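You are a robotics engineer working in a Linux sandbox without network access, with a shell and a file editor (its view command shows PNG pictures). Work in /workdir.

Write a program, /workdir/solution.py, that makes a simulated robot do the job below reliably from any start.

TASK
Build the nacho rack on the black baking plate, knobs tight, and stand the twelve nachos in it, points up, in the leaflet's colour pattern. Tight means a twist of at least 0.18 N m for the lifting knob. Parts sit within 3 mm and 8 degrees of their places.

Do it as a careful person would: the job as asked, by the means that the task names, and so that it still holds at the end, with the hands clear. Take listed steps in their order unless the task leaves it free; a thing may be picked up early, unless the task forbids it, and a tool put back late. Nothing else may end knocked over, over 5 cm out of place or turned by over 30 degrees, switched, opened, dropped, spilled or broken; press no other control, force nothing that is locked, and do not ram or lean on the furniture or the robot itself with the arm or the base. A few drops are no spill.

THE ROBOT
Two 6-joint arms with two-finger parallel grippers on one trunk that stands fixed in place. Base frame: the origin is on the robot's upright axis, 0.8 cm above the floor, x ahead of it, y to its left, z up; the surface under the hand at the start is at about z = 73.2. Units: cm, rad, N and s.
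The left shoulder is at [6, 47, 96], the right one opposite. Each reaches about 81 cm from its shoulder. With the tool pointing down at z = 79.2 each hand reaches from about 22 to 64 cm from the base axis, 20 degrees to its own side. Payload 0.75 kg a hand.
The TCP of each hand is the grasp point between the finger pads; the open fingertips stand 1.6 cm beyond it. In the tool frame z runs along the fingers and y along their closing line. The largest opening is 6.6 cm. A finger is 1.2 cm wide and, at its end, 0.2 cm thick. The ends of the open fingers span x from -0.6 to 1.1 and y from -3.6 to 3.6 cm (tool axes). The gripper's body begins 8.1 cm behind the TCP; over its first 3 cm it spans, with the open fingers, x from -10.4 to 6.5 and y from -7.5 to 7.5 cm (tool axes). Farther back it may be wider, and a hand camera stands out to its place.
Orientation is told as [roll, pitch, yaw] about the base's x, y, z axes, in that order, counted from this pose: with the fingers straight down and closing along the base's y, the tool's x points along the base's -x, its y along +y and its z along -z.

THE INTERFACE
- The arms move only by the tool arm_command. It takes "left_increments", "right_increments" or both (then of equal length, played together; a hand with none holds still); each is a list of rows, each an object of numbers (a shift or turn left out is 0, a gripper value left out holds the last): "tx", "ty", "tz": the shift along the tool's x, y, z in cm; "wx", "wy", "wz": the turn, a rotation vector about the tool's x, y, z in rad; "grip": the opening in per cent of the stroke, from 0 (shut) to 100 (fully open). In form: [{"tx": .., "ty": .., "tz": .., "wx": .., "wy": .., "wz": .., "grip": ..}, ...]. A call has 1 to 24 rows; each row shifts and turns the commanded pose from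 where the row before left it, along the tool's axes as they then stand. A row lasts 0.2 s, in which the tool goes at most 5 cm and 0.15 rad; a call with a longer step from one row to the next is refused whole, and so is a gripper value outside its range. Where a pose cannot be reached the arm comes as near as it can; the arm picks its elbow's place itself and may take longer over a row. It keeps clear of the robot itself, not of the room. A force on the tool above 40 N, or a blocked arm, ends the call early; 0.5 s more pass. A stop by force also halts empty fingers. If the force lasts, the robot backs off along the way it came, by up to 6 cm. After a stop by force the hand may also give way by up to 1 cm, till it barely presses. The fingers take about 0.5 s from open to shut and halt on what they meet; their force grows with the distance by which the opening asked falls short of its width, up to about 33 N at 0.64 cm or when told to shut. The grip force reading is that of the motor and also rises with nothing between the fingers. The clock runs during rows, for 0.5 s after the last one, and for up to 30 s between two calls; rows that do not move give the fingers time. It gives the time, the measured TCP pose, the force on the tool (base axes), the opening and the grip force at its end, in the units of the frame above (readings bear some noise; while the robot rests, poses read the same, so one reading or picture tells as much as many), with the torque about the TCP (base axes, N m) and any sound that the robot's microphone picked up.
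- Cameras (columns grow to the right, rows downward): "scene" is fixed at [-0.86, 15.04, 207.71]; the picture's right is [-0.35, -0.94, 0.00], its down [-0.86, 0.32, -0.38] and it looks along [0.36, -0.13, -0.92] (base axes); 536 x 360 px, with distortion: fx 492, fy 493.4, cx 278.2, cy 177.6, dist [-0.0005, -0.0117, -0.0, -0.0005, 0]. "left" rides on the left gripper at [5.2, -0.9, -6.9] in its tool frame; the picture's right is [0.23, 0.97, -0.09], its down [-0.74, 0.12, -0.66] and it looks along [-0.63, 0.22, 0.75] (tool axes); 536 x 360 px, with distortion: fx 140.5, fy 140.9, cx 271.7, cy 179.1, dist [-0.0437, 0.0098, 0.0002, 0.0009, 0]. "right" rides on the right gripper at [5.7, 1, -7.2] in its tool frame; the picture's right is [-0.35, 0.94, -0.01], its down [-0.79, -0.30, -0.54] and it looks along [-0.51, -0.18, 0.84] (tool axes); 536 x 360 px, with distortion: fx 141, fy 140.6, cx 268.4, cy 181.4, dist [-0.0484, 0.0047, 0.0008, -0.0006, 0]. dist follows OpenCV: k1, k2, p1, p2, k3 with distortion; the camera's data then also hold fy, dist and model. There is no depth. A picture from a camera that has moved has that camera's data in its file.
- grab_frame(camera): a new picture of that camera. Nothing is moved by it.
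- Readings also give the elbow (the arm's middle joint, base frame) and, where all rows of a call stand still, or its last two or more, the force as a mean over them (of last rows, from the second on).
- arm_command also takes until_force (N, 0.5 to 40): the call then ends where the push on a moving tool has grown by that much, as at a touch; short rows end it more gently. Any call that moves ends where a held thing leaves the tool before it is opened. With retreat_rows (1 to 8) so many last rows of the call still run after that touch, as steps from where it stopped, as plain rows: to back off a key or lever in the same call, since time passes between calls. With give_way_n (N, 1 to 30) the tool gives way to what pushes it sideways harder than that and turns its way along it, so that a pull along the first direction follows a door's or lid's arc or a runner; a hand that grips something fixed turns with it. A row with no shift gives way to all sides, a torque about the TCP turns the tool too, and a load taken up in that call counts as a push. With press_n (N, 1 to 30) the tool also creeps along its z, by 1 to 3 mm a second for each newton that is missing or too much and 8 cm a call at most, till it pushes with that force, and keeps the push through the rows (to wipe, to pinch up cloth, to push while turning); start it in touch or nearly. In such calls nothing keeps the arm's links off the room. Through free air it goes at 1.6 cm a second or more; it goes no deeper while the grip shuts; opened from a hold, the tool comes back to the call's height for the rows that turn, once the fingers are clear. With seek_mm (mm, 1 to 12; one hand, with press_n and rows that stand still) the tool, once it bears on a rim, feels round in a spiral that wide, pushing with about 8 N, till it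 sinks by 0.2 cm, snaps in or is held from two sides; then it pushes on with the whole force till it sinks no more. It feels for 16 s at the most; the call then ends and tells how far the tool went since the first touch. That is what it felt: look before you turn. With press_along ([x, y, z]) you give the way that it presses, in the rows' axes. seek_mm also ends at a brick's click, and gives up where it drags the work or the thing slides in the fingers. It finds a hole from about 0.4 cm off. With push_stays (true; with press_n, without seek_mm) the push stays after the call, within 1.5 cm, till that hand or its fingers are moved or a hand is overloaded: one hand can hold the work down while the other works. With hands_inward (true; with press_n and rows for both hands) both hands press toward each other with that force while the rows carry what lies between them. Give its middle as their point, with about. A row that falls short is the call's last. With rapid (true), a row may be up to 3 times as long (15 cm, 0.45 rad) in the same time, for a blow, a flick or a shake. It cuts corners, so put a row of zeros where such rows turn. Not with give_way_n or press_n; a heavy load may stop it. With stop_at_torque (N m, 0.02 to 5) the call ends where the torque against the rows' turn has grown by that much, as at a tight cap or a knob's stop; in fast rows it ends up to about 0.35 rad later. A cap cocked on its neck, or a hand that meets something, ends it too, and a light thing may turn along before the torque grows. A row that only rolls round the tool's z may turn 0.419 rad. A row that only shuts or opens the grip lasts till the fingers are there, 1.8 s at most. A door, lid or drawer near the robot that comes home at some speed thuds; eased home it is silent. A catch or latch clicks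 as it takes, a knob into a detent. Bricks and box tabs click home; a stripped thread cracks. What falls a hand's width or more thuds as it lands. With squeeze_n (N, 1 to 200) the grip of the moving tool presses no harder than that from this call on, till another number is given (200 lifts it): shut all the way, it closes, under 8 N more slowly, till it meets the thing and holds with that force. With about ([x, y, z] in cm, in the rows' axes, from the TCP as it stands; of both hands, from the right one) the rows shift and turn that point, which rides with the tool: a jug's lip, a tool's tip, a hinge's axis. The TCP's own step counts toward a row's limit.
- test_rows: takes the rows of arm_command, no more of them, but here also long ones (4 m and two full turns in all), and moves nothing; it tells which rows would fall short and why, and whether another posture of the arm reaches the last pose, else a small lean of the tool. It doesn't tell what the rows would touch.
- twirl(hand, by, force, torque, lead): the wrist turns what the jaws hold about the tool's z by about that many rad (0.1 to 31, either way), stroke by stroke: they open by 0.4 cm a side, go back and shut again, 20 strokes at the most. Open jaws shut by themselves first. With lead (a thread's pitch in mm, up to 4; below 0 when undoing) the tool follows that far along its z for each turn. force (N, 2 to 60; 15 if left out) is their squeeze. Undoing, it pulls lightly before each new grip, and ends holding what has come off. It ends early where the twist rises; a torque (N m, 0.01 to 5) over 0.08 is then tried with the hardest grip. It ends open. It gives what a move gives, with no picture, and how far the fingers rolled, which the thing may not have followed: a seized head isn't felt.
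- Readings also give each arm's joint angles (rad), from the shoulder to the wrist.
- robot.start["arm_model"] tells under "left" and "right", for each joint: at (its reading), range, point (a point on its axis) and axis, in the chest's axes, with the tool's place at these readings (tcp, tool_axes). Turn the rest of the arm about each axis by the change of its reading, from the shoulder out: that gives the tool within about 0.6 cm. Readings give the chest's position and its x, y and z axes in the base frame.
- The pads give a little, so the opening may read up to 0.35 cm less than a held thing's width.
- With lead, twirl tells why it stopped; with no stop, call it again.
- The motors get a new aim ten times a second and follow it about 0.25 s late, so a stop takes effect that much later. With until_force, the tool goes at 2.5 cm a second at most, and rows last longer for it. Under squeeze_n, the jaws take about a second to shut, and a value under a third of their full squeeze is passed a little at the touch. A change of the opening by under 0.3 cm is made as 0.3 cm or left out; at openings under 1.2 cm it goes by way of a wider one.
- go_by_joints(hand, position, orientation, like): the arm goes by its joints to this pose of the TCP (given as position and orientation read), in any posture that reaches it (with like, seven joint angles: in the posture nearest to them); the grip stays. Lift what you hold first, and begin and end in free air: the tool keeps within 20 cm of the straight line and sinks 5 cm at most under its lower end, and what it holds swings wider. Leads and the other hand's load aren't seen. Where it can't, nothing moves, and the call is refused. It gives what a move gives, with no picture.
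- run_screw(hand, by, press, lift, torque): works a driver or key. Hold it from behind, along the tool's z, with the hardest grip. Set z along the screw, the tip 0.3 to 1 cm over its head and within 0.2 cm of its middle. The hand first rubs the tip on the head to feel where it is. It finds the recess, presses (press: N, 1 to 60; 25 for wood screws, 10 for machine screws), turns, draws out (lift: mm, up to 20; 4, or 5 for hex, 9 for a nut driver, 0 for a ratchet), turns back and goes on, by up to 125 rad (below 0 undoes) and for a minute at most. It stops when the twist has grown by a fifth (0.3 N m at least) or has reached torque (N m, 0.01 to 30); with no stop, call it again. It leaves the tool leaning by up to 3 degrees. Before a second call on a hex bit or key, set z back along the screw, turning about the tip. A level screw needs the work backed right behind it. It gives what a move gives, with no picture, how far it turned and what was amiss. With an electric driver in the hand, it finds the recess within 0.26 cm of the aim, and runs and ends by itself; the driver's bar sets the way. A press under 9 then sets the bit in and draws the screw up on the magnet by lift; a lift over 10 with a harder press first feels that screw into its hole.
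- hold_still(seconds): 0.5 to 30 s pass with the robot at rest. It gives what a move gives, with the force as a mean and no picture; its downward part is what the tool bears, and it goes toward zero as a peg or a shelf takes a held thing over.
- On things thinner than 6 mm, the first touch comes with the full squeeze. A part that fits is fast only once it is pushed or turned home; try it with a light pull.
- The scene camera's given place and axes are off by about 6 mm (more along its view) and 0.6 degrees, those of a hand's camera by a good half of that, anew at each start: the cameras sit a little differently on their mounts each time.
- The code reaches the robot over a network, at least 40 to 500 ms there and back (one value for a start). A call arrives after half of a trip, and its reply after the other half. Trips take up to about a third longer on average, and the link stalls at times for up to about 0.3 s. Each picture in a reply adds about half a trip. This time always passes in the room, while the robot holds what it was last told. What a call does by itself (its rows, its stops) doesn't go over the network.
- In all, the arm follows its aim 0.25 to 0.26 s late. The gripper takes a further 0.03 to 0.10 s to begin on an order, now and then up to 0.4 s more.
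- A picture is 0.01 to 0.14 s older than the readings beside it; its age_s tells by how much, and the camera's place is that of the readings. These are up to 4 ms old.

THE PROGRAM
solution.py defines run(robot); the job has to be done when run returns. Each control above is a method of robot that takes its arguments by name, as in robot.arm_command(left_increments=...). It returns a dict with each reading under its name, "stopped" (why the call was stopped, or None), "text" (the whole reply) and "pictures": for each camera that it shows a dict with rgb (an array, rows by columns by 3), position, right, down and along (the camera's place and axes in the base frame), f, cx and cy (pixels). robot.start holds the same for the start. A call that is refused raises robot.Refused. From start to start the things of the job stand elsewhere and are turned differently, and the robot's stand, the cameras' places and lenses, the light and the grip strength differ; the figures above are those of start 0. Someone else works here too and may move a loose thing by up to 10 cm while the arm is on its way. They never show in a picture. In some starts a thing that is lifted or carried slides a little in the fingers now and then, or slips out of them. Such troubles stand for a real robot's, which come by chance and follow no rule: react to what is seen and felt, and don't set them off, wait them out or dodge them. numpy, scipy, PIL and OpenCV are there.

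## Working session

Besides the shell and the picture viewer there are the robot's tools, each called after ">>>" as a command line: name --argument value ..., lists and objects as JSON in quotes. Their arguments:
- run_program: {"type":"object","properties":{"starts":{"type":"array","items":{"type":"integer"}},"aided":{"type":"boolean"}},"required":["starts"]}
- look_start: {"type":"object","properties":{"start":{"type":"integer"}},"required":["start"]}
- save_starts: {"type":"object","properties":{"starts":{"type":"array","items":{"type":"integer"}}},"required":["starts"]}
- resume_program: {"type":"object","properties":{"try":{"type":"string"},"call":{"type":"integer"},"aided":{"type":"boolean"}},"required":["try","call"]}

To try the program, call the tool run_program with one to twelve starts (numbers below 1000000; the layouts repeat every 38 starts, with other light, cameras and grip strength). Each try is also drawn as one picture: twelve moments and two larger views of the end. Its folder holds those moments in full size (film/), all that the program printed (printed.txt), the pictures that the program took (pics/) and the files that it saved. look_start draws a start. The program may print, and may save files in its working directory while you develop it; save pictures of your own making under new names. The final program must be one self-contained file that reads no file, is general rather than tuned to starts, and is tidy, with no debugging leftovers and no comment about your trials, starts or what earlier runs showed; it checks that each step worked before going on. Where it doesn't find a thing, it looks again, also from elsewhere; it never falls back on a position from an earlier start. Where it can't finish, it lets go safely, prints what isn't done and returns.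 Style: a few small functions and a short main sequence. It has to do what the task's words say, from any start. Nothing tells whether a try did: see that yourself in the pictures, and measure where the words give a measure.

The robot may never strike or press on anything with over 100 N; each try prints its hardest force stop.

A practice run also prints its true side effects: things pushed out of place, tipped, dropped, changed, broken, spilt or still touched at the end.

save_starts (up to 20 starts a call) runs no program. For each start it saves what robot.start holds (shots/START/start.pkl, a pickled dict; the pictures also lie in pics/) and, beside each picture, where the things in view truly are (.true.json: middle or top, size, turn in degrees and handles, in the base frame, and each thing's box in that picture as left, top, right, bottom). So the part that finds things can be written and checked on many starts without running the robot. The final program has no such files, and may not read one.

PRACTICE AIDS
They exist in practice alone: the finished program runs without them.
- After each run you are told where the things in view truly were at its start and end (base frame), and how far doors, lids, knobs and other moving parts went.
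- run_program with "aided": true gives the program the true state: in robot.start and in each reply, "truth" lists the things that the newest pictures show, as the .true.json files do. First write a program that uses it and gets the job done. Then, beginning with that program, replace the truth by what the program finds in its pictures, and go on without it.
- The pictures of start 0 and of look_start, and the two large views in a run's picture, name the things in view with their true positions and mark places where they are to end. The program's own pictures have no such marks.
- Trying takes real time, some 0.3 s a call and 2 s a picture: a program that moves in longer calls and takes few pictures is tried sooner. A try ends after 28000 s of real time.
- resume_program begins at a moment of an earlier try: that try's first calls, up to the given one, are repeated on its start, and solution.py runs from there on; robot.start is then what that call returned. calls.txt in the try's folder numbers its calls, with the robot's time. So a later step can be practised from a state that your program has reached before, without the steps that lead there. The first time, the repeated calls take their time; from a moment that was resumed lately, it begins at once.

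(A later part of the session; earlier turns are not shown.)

View /workdir/v/m0.png

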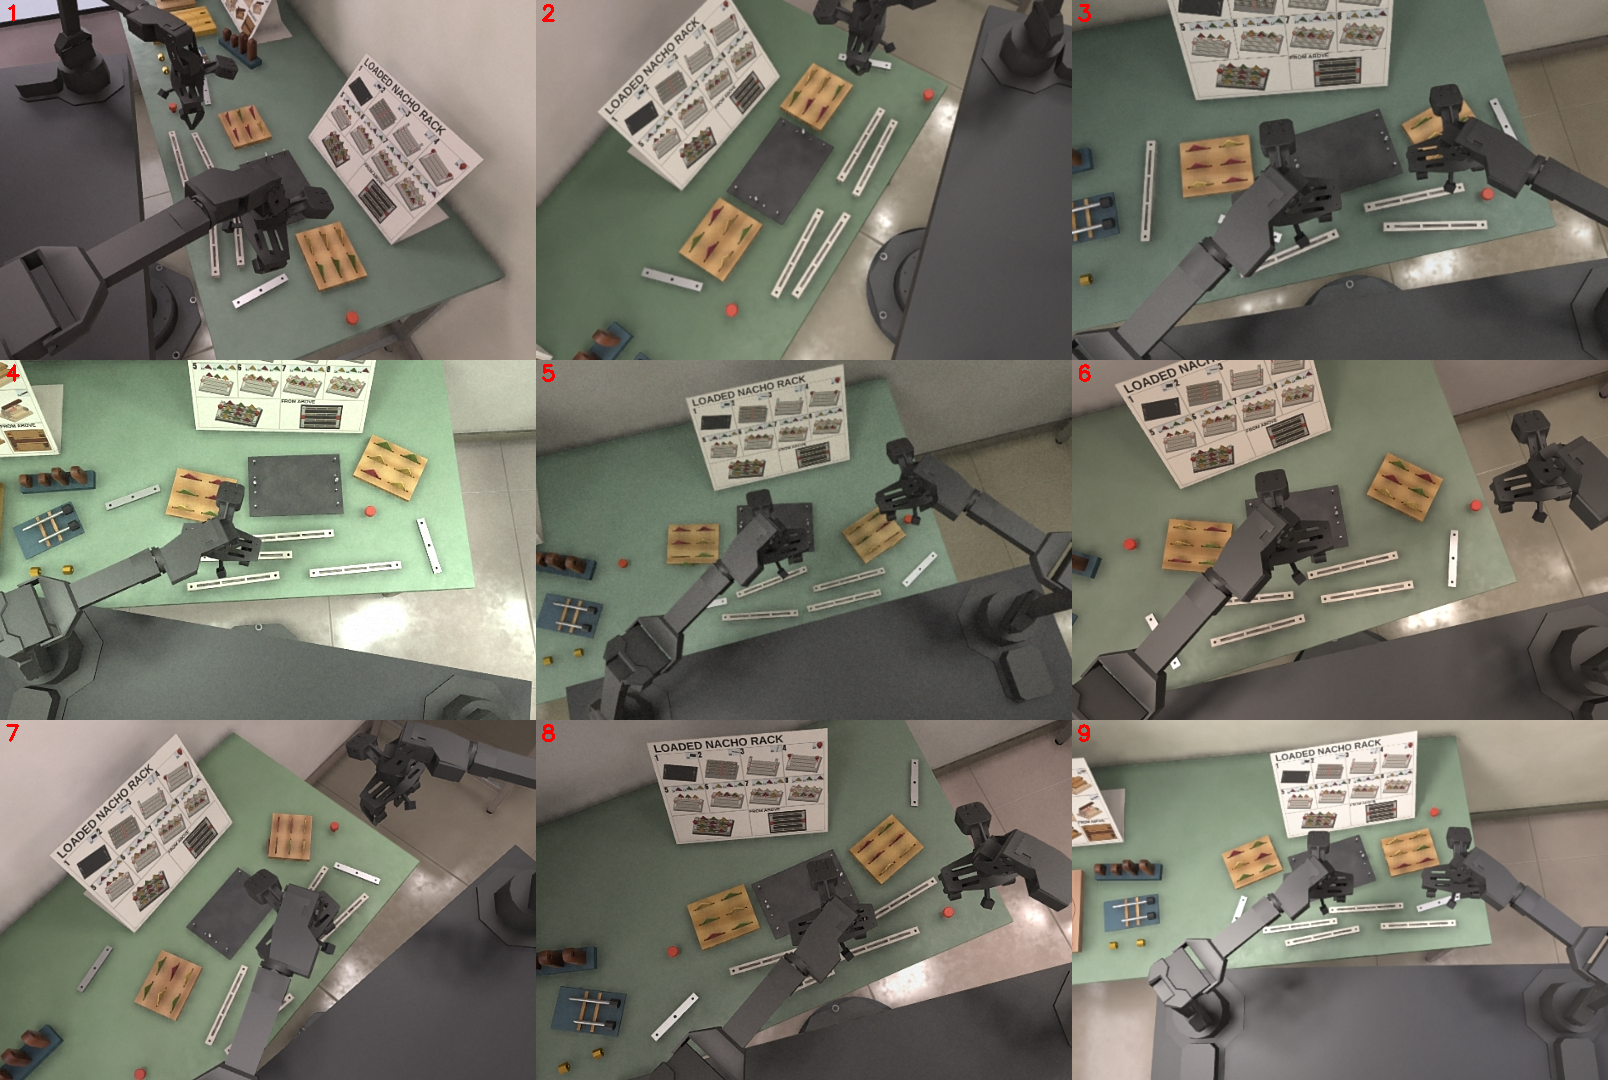

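View /workdir/v/m9.png

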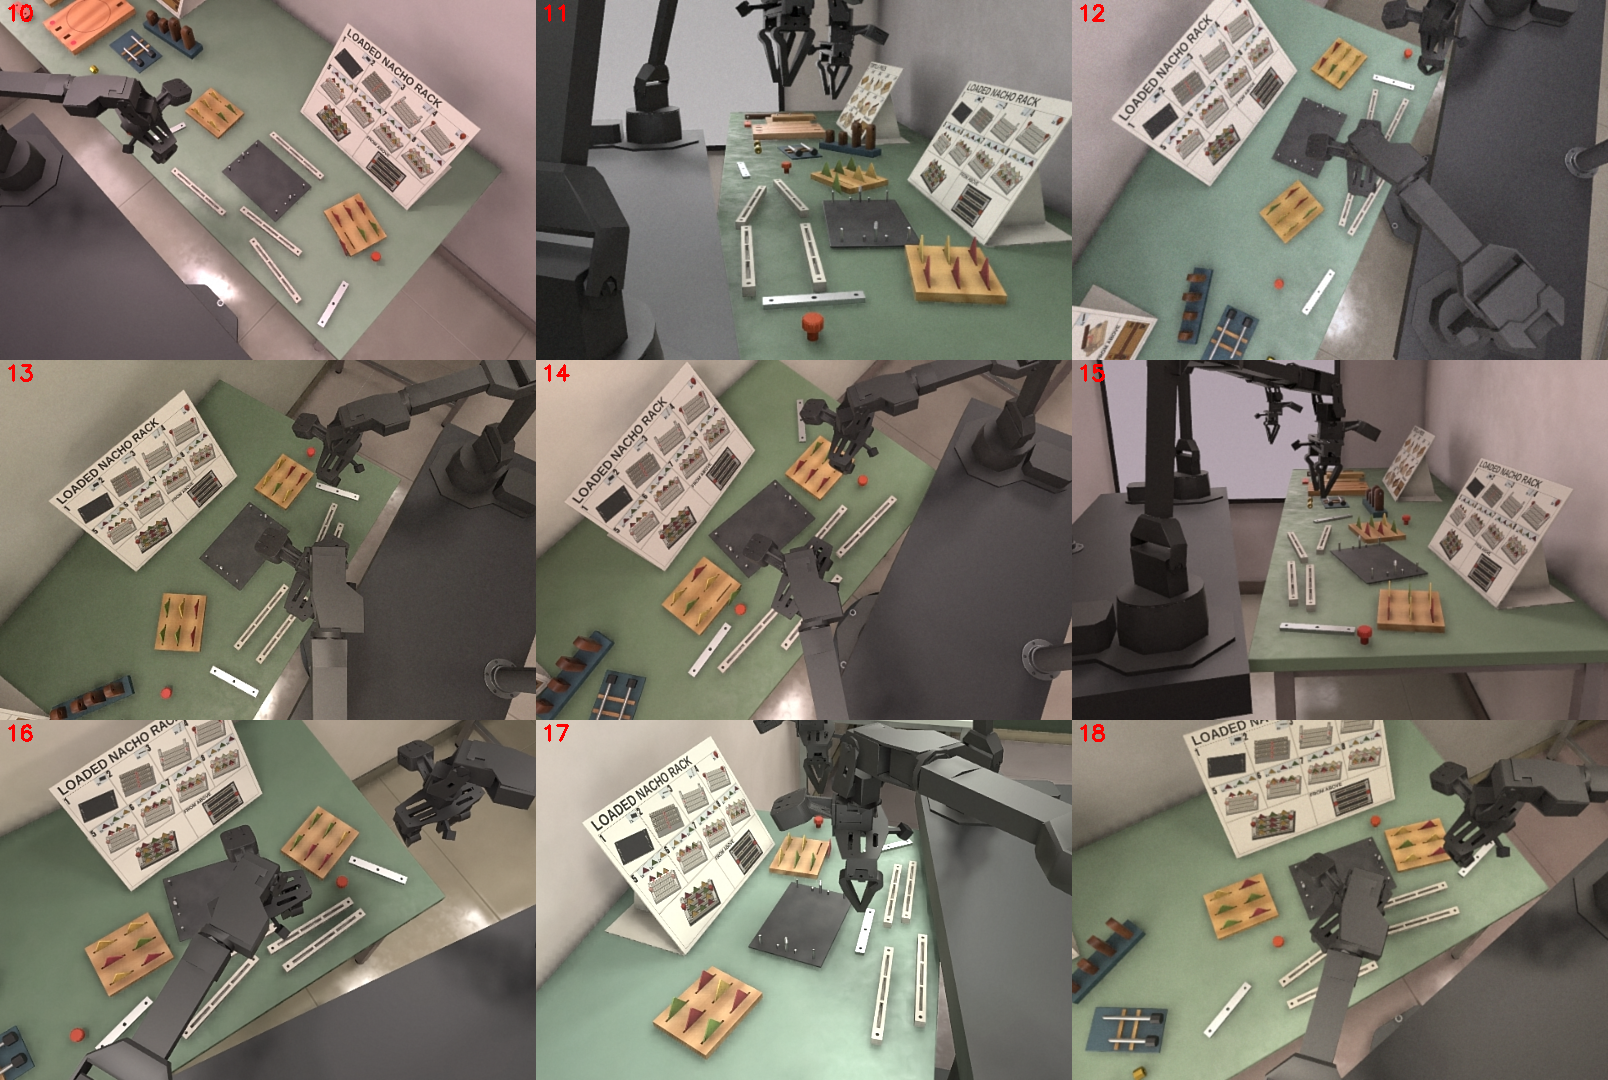

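View /workdir/v/m18.png

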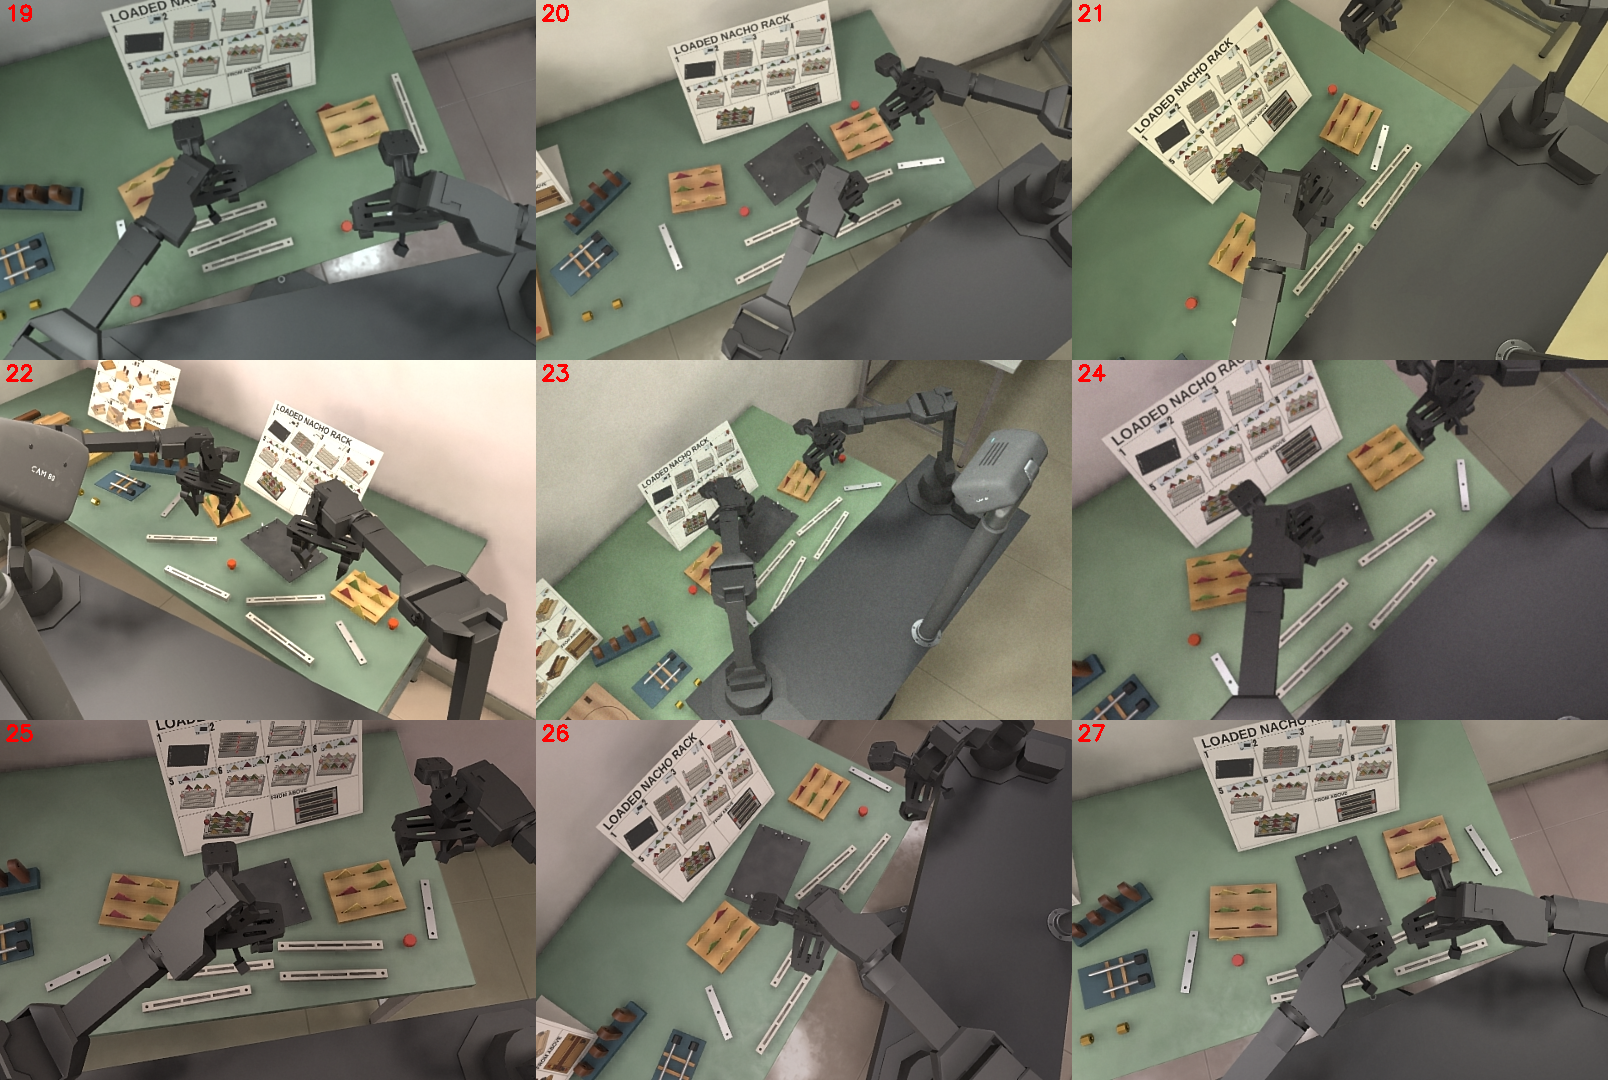

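View /workdir/v/m27.png

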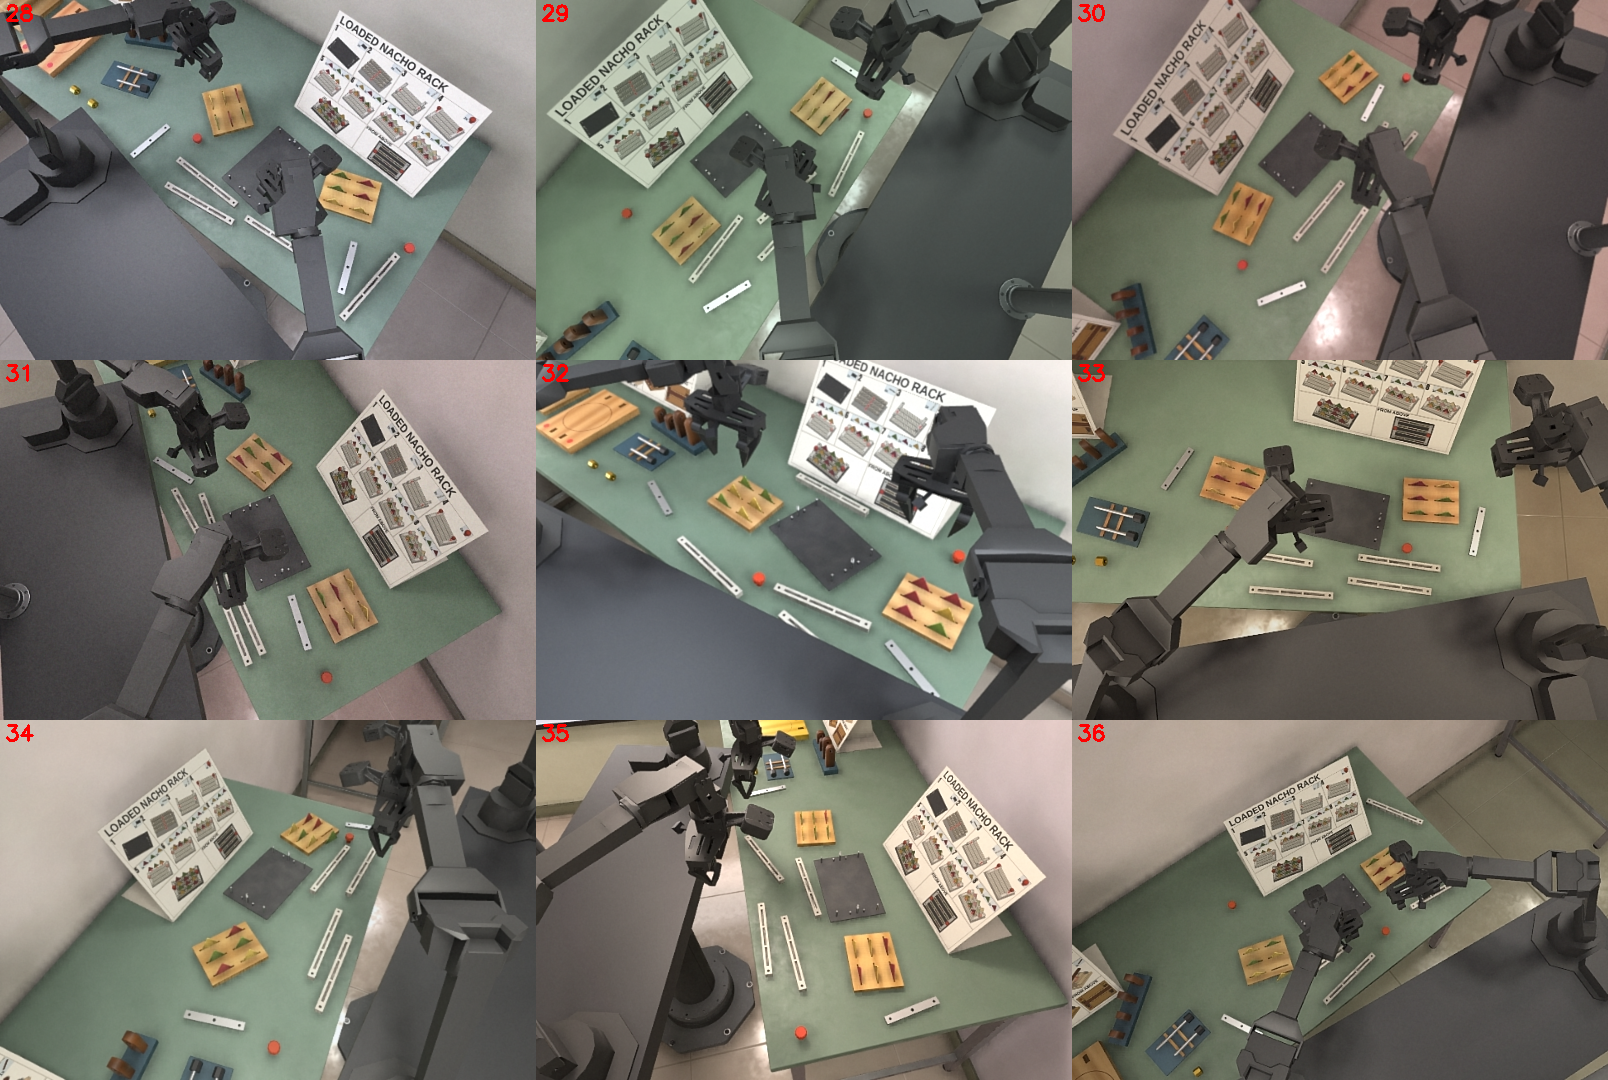

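```bash
cd /workdir; cat > tr.py <<'E'
import json,glob
def truth(i):
    out={}
    for c in ['scene','left','right']:
        for t in json.load(open(f'/workdir/shots/{i}/pics/000_{c}.true.json'))['things']:
            out[(t['name'],tuple(t.get('centre',t.get('top',[]))))]=t
    return list(out.values())
E
python3 -c "
from tr import *
import collections
names=collections.Counter()
for i in range(38):
    T=truth(i)
    for t in T: names[t['name']]+=1
    p=[t for t in T if t['name']=='baking plate'][0]
    r=[t for t in T if t['name']=='slotted rail']
    b=[t for t in T if t['name']=='clamp bar']
    n=[t for t in T if 'nacho' in t['name']]
    print(i,p['centre'],p['size'],p['yaw'],r[0]['size'],b[0]['size'],n[0]['size'],len(n),[ (t['centre'],t['tilt']) for t in n if t['foot_top_z'][0]<p['foot_top_z'][0]+0.3])
print(names)
"
```

```text
0 [51.2, 2.1, 75.2] [21.4, 14.5, 4.0] -100.0 [20.1, 1.7, 1.5] [1.7, 12.7, 0.7] [4.7, 4.1, 0.2] 9 [([49.2, -24.4, 75.3], 90)]
1 [54.6, -0.2, 77.0] [23.5, 15.9, 4.4] -81.0 [22.0, 1.8, 1.6] [1.8, 13.9, 0.8] [5.2, 4.5, 0.2] 9 []
2 [55.7, -1.5, 76.1] [24.6, 16.7, 4.6] -103.0 [23.1, 1.9, 1.7] [1.9, 14.5, 0.9] [5.4, 4.7, 0.3] 9 []
3 [49.1, 1.7, 75.8] [24.2, 16.4, 4.5] -81.0 [22.7, 1.9, 1.7] [1.9, 14.3, 0.8] [5.3, 4.7, 0.3] 9 []
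4 [57.6, -0.5, 76.6] [24.7, 16.8, 4.6] 102.0 [23.2, 1.9, 1.7] [1.9, 14.6, 0.9] [5.4, 4.8, 0.3] 9 []
5 [46.9, 1.5, 76.3] [21.6, 14.6, 4.0] 78.0 [20.3, 1.7, 1.5] [1.7, 12.8, 0.8] [4.8, 4.2, 0.2] 9 [([42.6, 27.5, 76.3], 90)]
6 [48.4, 4.1, 76.0] [22.4, 15.2, 4.2] -93.0 [21.0, 1.8, 1.6] [1.8, 13.2, 0.8] [4.9, 4.3, 0.2] 9 []
7 [52.1, 5.5, 76.8] [21.5, 14.6, 4.0] -77.0 [20.2, 1.7, 1.5] [1.7, 12.7, 0.7] [4.7, 4.2, 0.2] 9 []
8 [49.7, 7.9, 76.0] [22.8, 15.4, 4.3] -80.0 [21.4, 1.8, 1.6] [1.8, 13.5, 0.8] [5.0, 4.4, 0.2] 9 []
9 [48.8, 13.5, 75.2] [23.5, 15.9, 4.4] -72.0 [22.0, 1.8, 1.6] [1.8, 13.9, 0.8] [5.2, 4.5, 0.2] 9 []
10 [52.4, 2.7, 76.7] [21.2, 14.4, 4.0] -89.0 [19.9, 1.7, 1.5] [1.7, 12.6, 0.7] [4.7, 4.1, 0.2] 9 [([53.2, -25.4, 76.7], 90)]
11 [46.4, 6.7, 76.1] [23.4, 15.9, 4.4] -102.0 [22.0, 1.8, 1.6] [1.8, 13.9, 0.8] [5.2, 4.5, 0.2] 9 [([46.4, 26.8, 76.2], 90)]
12 [53.8, 7.4, 76.5] [22.1, 15.0, 4.1] -100.0 [20.8, 1.7, 1.5] [1.7, 13.1, 0.8] [4.9, 4.3, 0.2] 9 []
13 [51.3, 0.7, 76.1] [22.8, 15.5, 4.3] -98.0 [21.4, 1.8, 1.6] [1.8, 13.5, 0.8] [5.0, 4.4, 0.2] 9 []
14 [53.8, -2.1, 76.2] [24.8, 16.8, 4.6] -109.0 [23.3, 1.9, 1.7] [1.9, 14.6, 0.9] [5.5, 4.8, 0.3] 9 [([50.7, 18.3, 76.3], 90)]
15 [53.8, -2.9, 76.5] [24.5, 16.6, 4.6] -82.0 [23.0, 1.9, 1.7] [1.9, 14.5, 0.9] [5.4, 4.7, 0.3] 9 []
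16 [50.7, 16.3, 76.4] [23.7, 16.1, 4.4] -95.0 [22.3, 1.9, 1.7] [1.9, 14.0, 0.8] [5.2, 4.6, 0.2] 9 []
17 [43.6, -11.0, 75.6] [22.5, 15.2, 4.2] -105.0 [21.1, 1.8, 1.6] [1.8, 13.3, 0.8] [5.0, 4.3, 0.2] 9 [([40.0, -37.3, 75.7], 90)]
18 [53.7, -5.0, 76.6] [23.2, 15.7, 4.3] -108.0 [21.8, 1.8, 1.6] [1.8, 13.7, 0.8] [5.1, 4.5, 0.2] 9 []
19 [52.1, 4.4, 76.8] [22.4, 15.2, 4.2] -73.0 [21.0, 1.8, 1.6] [1.8, 13.3, 0.8] [4.9, 4.3, 0.2] 9 [([58.3, -12.8, 76.9], 90)]
20 [54.7, -1.4, 76.4] [23.1, 15.7, 4.3] -87.0 [21.7, 1.8, 1.6] [1.8, 13.6, 0.8] [5.1, 4.5, 0.2] 9 [([43.6, -26.7, 76.5], 90)]
21 [36.3, -2.8, 75.7] [22.5, 15.2, 4.2] -91.0 [21.1, 1.8, 1.6] [1.8, 13.3, 0.8] [5.0, 4.3, 0.2] 9 []
22 [56.7, 7.2, 76.5] [21.5, 14.6, 4.0] -111.0 [20.2, 1.7, 1.5] [1.7, 12.7, 0.7] [4.7, 4.2, 0.2] 9 []
23 [45.9, 1.1, 76.2] [24.3, 16.5, 4.5] -84.0 [22.8, 1.9, 1.7] [1.9, 14.4, 0.8] [5.4, 4.7, 0.3] 9 []
24 [46.0, 2.1, 75.4] [23.1, 15.7, 4.3] -115.0 [21.7, 1.8, 1.6] [1.8, 13.7, 0.8] [5.1, 4.5, 0.2] 9 []
25 [49.9, -5.2, 75.3] [24.1, 16.4, 4.5] -82.0 [22.7, 1.9, 1.7] [1.9, 14.3, 0.8] [5.3, 4.7, 0.3] 9 []
26 [58.6, 5.0, 76.7] [24.4, 16.6, 4.6] -95.0 [22.9, 1.9, 1.7] [1.9, 14.4, 0.8] [5.4, 4.7, 0.3] 9 []
27 [47.6, -0.2, 76.0] [24.8, 16.8, 4.6] -2.0 [23.2, 1.9, 1.7] [1.9, 14.6, 0.9] [5.5, 4.8, 0.3] 9 []
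28 [45.6, 13.7, 76.3] [23.1, 15.6, 4.3] 3.0 [21.7, 1.8, 1.6] [1.8, 13.6, 0.8] [5.1, 4.5, 0.2] 9 []
29 [56.1, 3.9, 75.7] [21.7, 14.7, 4.1] -103.0 [20.4, 1.7, 1.5] [1.7, 12.8, 0.8] [4.8, 4.2, 0.2] 9 [([36.7, -22.1, 75.7], 90)]
30 [56.2, 2.4, 75.6] [22.5, 15.2, 4.2] -110.0 [21.1, 1.8, 1.6] [1.8, 13.3, 0.8] [5.0, 4.3, 0.2] 9 []
31 [44.0, 1.0, 75.4] [24.6, 16.7, 4.6] -82.0 [23.1, 1.9, 1.7] [1.9, 14.6, 0.9] [5.4, 4.8, 0.3] 9 []
32 [45.3, -8.1, 76.0] [23.6, 16.0, 4.4] -114.0 [22.2, 1.8, 1.6] [1.8, 14.0, 0.8] [5.2, 4.6, 0.2] 9 []
33 [43.6, -9.5, 76.1] [21.4, 14.5, 4.0] -112.0 [20.1, 1.7, 1.5] [1.7, 12.6, 0.7] [4.7, 4.1, 0.2] 9 []
34 [57.6, 4.6, 77.0] [23.7, 16.1, 4.4] -95.0 [22.3, 1.9, 1.7] [1.9, 14.0, 0.8] [5.2, 4.6, 0.2] 9 [([49.3, -21.0, 77.1], 90)]
35 [58.4, 5.5, 77.1] [22.9, 15.5, 4.3] -76.0 [21.5, 1.8, 1.6] [1.8, 13.5, 0.8] [5.0, 4.4, 0.2] 9 []
36 [49.7, 7.5, 76.8] [21.6, 14.6, 4.0] -83.0 [20.3, 1.7, 1.5] [1.7, 12.8, 0.8] [4.8, 4.2, 0.2] 9 []
37 [52.5, -5.2, 77.2] [24.8, 16.8, 4.6] -84.0 [23.3, 1.9, 1.7] [1.9, 14.7, 0.9] [5.5, 4.8, 0.3] 9 []
Counter({'slotted rail': 152, 'spinach nacho': 152, 'beetroot nacho': 151, 'clamp bar': 76, 'corn nacho': 39, 'baking plate': 38})
```

```bash
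cd /workdir; python3 -c "
import cv2, numpy as np
def crop(i,x0,y0,w,h,f):
    im=cv2.imread(f'shots/{i}/pics/000_scene.png')[y0:y0+h,x0:x0+w]
    return cv2.resize(im,None,fx=f,fy=f,interpolation=cv2.INTER_CUBIC)
cv2.imwrite('v/a.png',np.vstack([crop(3,90,0,250,100,6),crop(25,135,0,250,130,6)]))
cv2.imwrite('v/b.png',crop(11,180,150,300,200,5))
"
```

```text
(no output)
```

View /workdir/v/a.png

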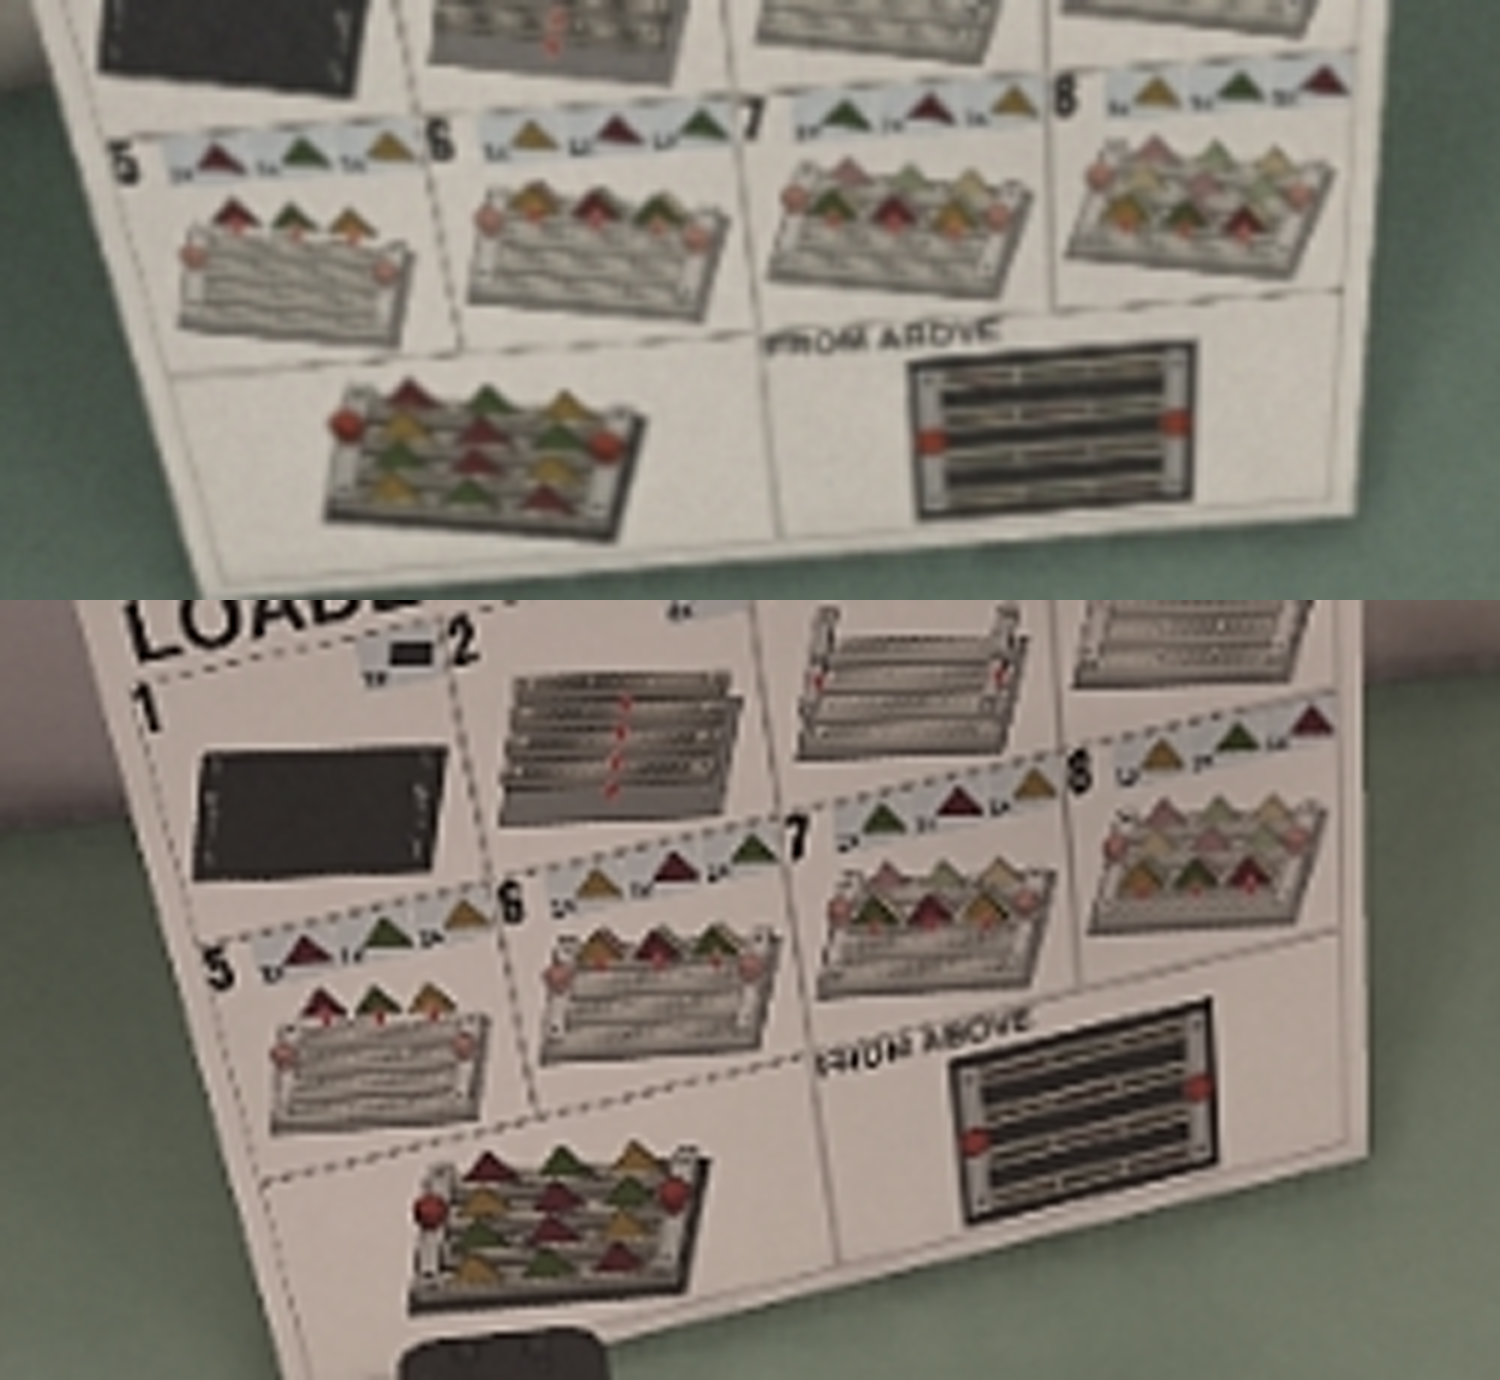

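View /workdir/v/b.png

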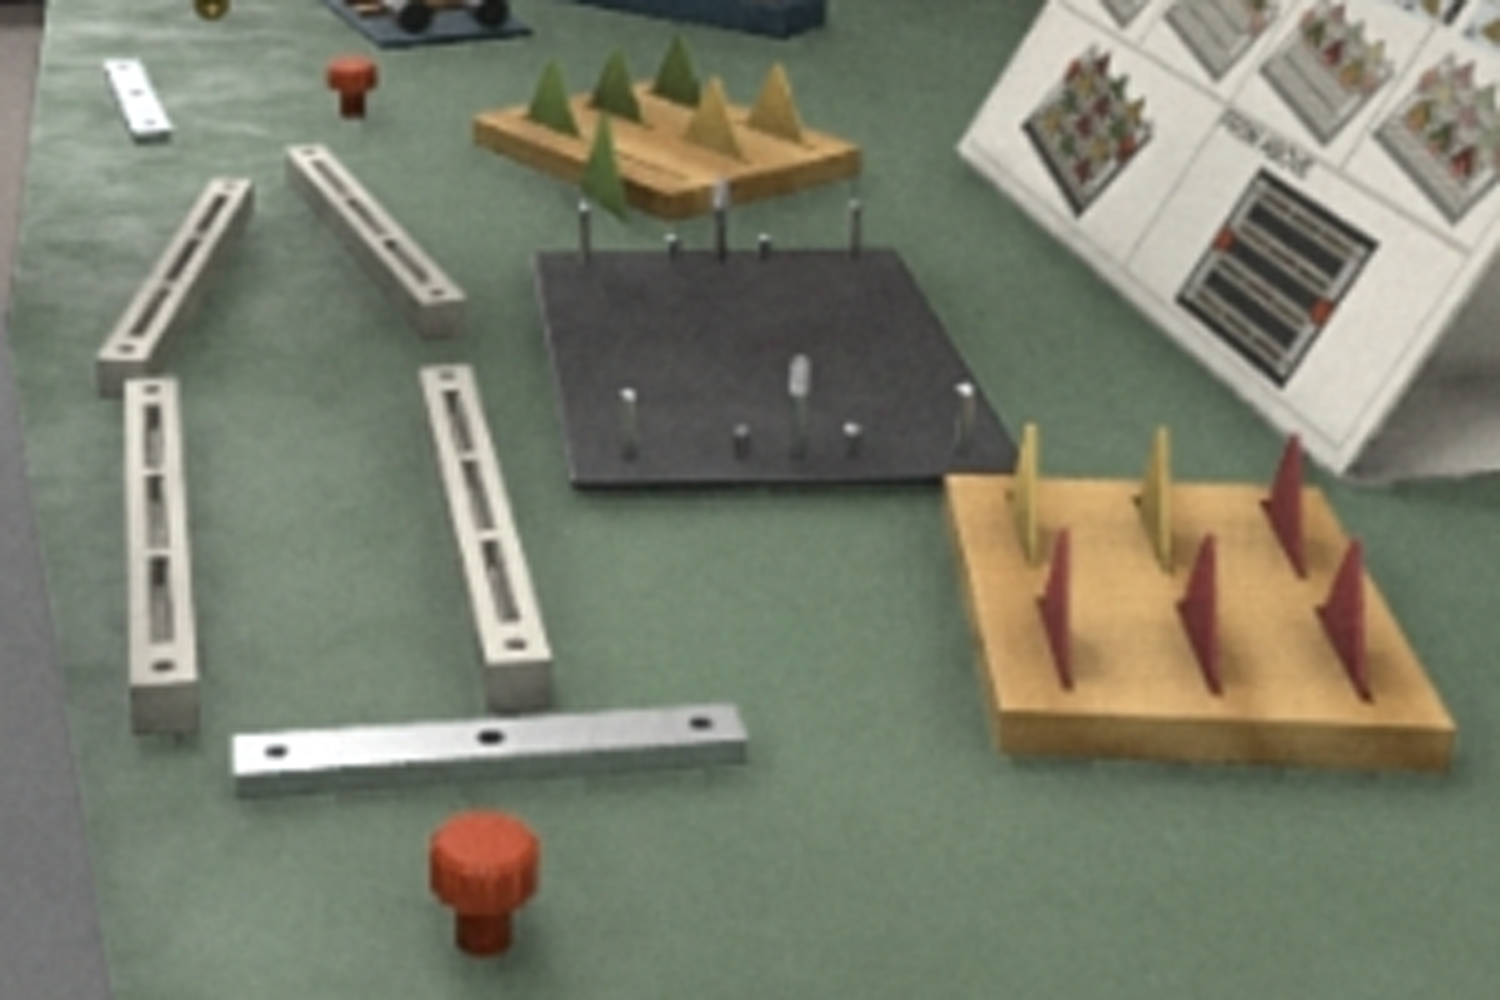

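```bash
cd /workdir; python3 -c "
import pickle, numpy as np
from tr import *
from scipy.spatial.transform import Rotation as Ro
np.set_printoptions(precision=2,suppress=True,linewidth=200)
for i in range(38):
    s=pickle.load(open(f'shots/{i}/start.pkl','rb'))
    T=truth(i); p=[t for t in T if t['name']=='baking plate'][0]
    c=np.array(p['centre'][:2]); a=np.radians(p['yaw']); u=np.array([np.cos(a),np.sin(a)])*p['size'][0]*0.43
    sh={h:np.array(s['arm_model'][h]['point'][1])+s['chest position'] for h in ['left','right']}
    d=lambda q:min(np.linalg.norm(q-sh[h][:2]) for h in sh)
    out=[]
    for h in ['left','right']:
        R=Ro.from_euler('xyz',s[h+'_orientation']).as_matrix()@np.diag([-1,1,-1])
        P=s['pictures'][h]
        out.append(np.r_[R.T@(P['position']-s[h+'_position']),R.T@P['along']])
    print(i,sh['left'],'tab',p['foot_top_z'][0],'c %.0f studs %.0f %.0f'%(d(c),d(c+u),d(c-u)),'max part %.0f'%max(d(np.array(t['centre'][:2])) for t in T if t is not p),out[0],int(s['pictures']['left']['f']),int(s['pictures']['right']['f']))
"
```

```text
0 [ 6.01 47.01 95.99] tab 73.2 c 64 studs 59 59 max part 66 [ 5.27 -0.87 -6.84 -0.63  0.23  0.75] 140 141
1 [ 6.   47.   96.01] tab 74.8 c 67 studs 62 60 max part 65 [ 5.15 -1.97 -7.07 -0.59  0.16  0.79] 159 145
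2 [ 6.   47.01 95.99] tab 73.8 c 67 studs 59 65 max part 68 [ 5.16 -1.25 -6.78 -0.57  0.16  0.81] 152 136
3 [ 5.99 47.01 95.98] tab 73.5 c 63 studs 59 54 max part 56 [ 5.69 -1.28 -7.29 -0.56  0.11  0.82] 157 160
4 [ 6.01 46.99 96.  ] tab 74.3 c 69 studs 62 65 max part 70 [ 5.06 -1.64 -7.28 -0.56  0.11  0.82] 189 166
5 [ 6. 47. 96.] tab 74.2 c 61 studs 56 55 max part 52 [ 5.53 -1.61 -6.98 -0.63  0.17  0.76] 149 165
6 [ 6.01 47.01 96.01] tab 73.9 c 60 studs 59 54 max part 56 [ 5.16 -1.47 -7.24 -0.55  0.2   0.81] 138 184
7 [ 5.99 47.   95.99] tab 74.8 c 62 studs 65 55 max part 65 [ 5.53 -1.48 -7.28 -0.61  0.12  0.79] 188 161
8 [ 6.01 47.01 96.  ] tab 73.9 c 59 studs 64 51 max part 68 [ 4.48 -1.38 -6.73 -0.59  0.22  0.78] 165 186
9 [ 6.   47.   95.99] tab 73.0 c 54 studs 63 46 max part 58 [ 5.04 -1.44 -7.29 -0.55  0.12  0.83] 151 185
10 [ 6.   47.01 96.  ] tab 74.7 c 64 studs 62 58 max part 73 [ 5.5  -1.35 -7.11 -0.53  0.14  0.84] 171 155
11 [ 6.01 46.99 96.01] tab 73.9 c 57 studs 58 52 max part 60 [ 5.38 -1.36 -7.24 -0.59  0.21  0.78] 181 183
12 [ 6.   47.02 96.  ] tab 74.4 c 62 studs 64 58 max part 58 [ 5.79 -1.34 -7.23 -0.6   0.15  0.79] 165 135
13 [ 6.01 47.   95.99] tab 74.0 c 65 studs 58 59 max part 57 [ 5.44 -1.25 -6.85 -0.61  0.18  0.77] 142 148
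14 [ 6.01 47.   96.01] tab 73.9 c 66 studs 56 64 max part 63 [ 4.79 -1.83 -7.32 -0.59  0.13  0.8 ] 207 135
15 [ 5.99 47.   96.  ] tab 74.2 c 65 studs 60 61 max part 67 [ 5.08 -0.93 -6.86 -0.51  0.18  0.84] 189 170
16 [ 6.   47.01 96.  ] tab 74.2 c 54 studs 60 50 max part 64 [ 4.61 -1.29 -6.75 -0.66  0.11  0.75] 143 143
17 [ 6.   46.99 95.98] tab 73.5 c 52 studs 44 61 max part 66 [ 4.99 -1.56 -6.95 -0.52  0.11  0.85] 139 175
18 [ 6.   46.99 96.01] tab 74.4 c 64 studs 55 66 max part 69 [ 5.45 -1.34 -6.84 -0.59  0.16  0.8 ] 175 197
19 [ 6. 47. 96.] tab 74.7 c 63 studs 65 55 max part 62 [ 5.57 -1.6  -7.1  -0.64  0.13  0.75] 202 171
20 [ 6.   47.01 96.  ] tab 74.3 c 67 studs 61 62 max part 65 [ 5.52 -1.81 -7.03 -0.56  0.2   0.81] 151 155
21 [ 5.98 46.99 96.  ] tab 73.6 c 54 studs 46 50 max part 50 [ 5.43 -1.61 -7.17 -0.59  0.19  0.78] 174 170
22 [ 6.   46.99 95.99] tab 74.5 c 64 studs 66 62 max part 64 [ 5.52 -1.29 -7.21 -0.53  0.12  0.84] 161 153
23 [ 6. 47. 96.] tab 73.9 c 61 studs 56 53 max part 53 [ 4.79 -1.53 -7.08 -0.55  0.08  0.83] 183 169
24 [ 5.99 47.   96.  ] tab 73.2 c 60 studs 54 57 max part 55 [ 4.95 -0.97 -6.75 -0.57  0.18  0.8 ] 138 159
25 [ 6.   46.98 96.  ] tab 73.0 c 61 studs 55 60 max part 58 [ 4.89 -1.2  -7.03 -0.59  0.18  0.79] 159 160
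26 [ 6.   46.99 95.99] tab 74.4 c 67 studs 66 62 max part 65 [ 5.42 -1.22 -7.02 -0.63  0.12  0.77] 166 131
27 [ 6.   47.   95.99] tab 73.7 c 63 studs 70 56 max part 56 [ 5.2  -1.04 -6.76 -0.62  0.18  0.76] 159 184
28 [ 5.99 47.   96.  ] tab 74.1 c 52 studs 59 45 max part 69 [ 5.12 -1.25 -7.33 -0.59  0.22  0.78] 163 151
29 [ 6.   46.99 95.99] tab 73.6 c 66 studs 64 62 max part 57 [ 5.31 -1.21 -6.78 -0.5   0.2   0.84] 188 156
30 [ 6.   46.99 95.99] tab 73.5 c 67 studs 62 64 max part 68 [ 5.4  -1.07 -6.99 -0.51  0.14  0.85] 159 183
31 [ 5.98 47.01 96.  ] tab 73.1 c 60 studs 54 51 max part 59 [ 4.48 -1.52 -6.85 -0.58  0.22  0.79] 147 157
32 [ 6.   46.99 96.  ] tab 73.8 c 55 studs 46 63 max part 70 [ 5.05 -1.59 -6.86 -0.61  0.18  0.77] 169 162
33 [ 6.02 47.02 96.01] tab 74.1 c 53 studs 45 62 max part 63 [ 4.63 -1.15 -6.82 -0.54  0.2   0.82] 146 166
34 [ 6.01 46.99 96.01] tab 74.8 c 67 studs 65 62 max part 63 [ 4.68 -1.73 -6.89 -0.6   0.16  0.78] 186 175
35 [ 6.01 46.99 96.02] tab 75.0 c 67 studs 70 59 max part 70 [ 5.59 -1.49 -7.25 -0.59  0.1   0.8 ] 159 190
36 [ 5.99 47.   96.  ] tab 74.8 c 59 studs 64 52 max part 66 [ 5.04 -1.03 -6.84 -0.56  0.08  0.83] 126 145
37 [ 6.   46.98 95.99] tab 74.9 c 63 studs 57 62 max part 58 [ 5.66 -0.95 -7.25 -0.57  0.1   0.81] 182 173
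```

```bash
cd /workdir
cat > solution.py <<'E'
import numpy as np, pickle, time
from scipy.spatial.transform import Rotation as Ro
R0=np.diag([-1.,1,-1])
np.set_printoptions(precision=2,suppress=True,linewidth=200)
def pose(s,h): return np.array(s[h+'_position'],float), Ro.from_euler('xyz',s[h+'_orientation']).as_matrix()@R0
def down(yaw,pitch=0): return Ro.from_euler('yz',[pitch,yaw],degrees=True).as_matrix()@R0
LOG=[]
def run(robot):
    s=robot.start
    cmd={h:pose(s,h) for h in ('left','right')}
    def move(h,p,R,grip=None,still=0,step=4.0,**kw):
        p0,Ra=cmd[h]; p=np.array(p,float)
        w=Ro.from_matrix(Ra.T@R).as_rotvec()
        n=max(1,int(np.ceil(max(np.linalg.norm(p-p0)/step,np.linalg.norm(w)/0.14))))
        rows=[];Rc=Ra
        for i in range(n):
            t=Rc.T@(p-p0)/n
            r=dict(zip(['tx','ty','tz','wx','wy','wz'],map(float,np.r_[t,w/n])))
            if grip is not None: r['grip']=grip
            rows.append(r); Rc=Rc@Ro.from_rotvec(w/n).as_matrix()
        rows+=[{'tx':0.0}]*still
        t0=time.time()
        r=robot.arm_command(**{h+'_increments':rows},**kw)
        t1=time.time()
        cmd[h]=(p,R)
        q,Q=pose(r,h)
        print(h,'cmd',p,'err',q-p,np.degrees(Ro.from_matrix(Q@R.T).as_rotvec()),'F',r[h+'_ft_force'],'t',r['time_s'],'real %.1f'%(t1-t0),r['stopped'],type(r['pictures']),list(r['pictures']))
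        return r
    def pic(c):
        t0=time.time(); r=robot.grab_frame(camera=c); print('pic',c,'real %.1f'%(time.time()-t0),list(r.keys()))
        LOG.append(dict(r)); return r
    r=move('left',[36,20,92],down(0))
    print(r['text']); print(r.keys())
    move('left',[36,20,92],down(0))
    move('left',[36,20,92],down(0))
    r=pic('left'); print(r['text']); print(r.get('truth'))
    for i in range(6): move('left',[36+0.2*(i+1),20,92],down(0))
    for i in range(6): move('left',[37.2-0.2*(i+1),20,92],down(0))
    move('left',[44,8,86],down(-45,-10)); r=pic('left'); print(r.get('truth'))
    move('left',[48,12,82],down(-45,-10)); r=pic('left'); print(r.get('truth'))
    move('left',[48,12,82],down(-100,-10)); pic('left')
    move('left',[48,26,84],down(0,0)); r=pic('left'); print(r.get('truth'))
    move('left',[40,30,82],down(0,0)); r=pic('left'); print(r.get('truth'))
    move('left',[34,12.5,81],down(-96,0)); pic('left')
    move('left',[55,15,95],down(-30,-30)); pic('left')
    move('left',[25,35,100],down(-45,0))
    move('right',[48,-8,82],down(45,-10)); pic('right')
    move('right',[25,-35,100],down(45,0)); pic('scene')
    print(robot.test_rows(left_increments=[{'tx':-60}]))
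    pickle.dump(LOG,open('log.pkl','wb'))
E
```

```text
(no output)
```

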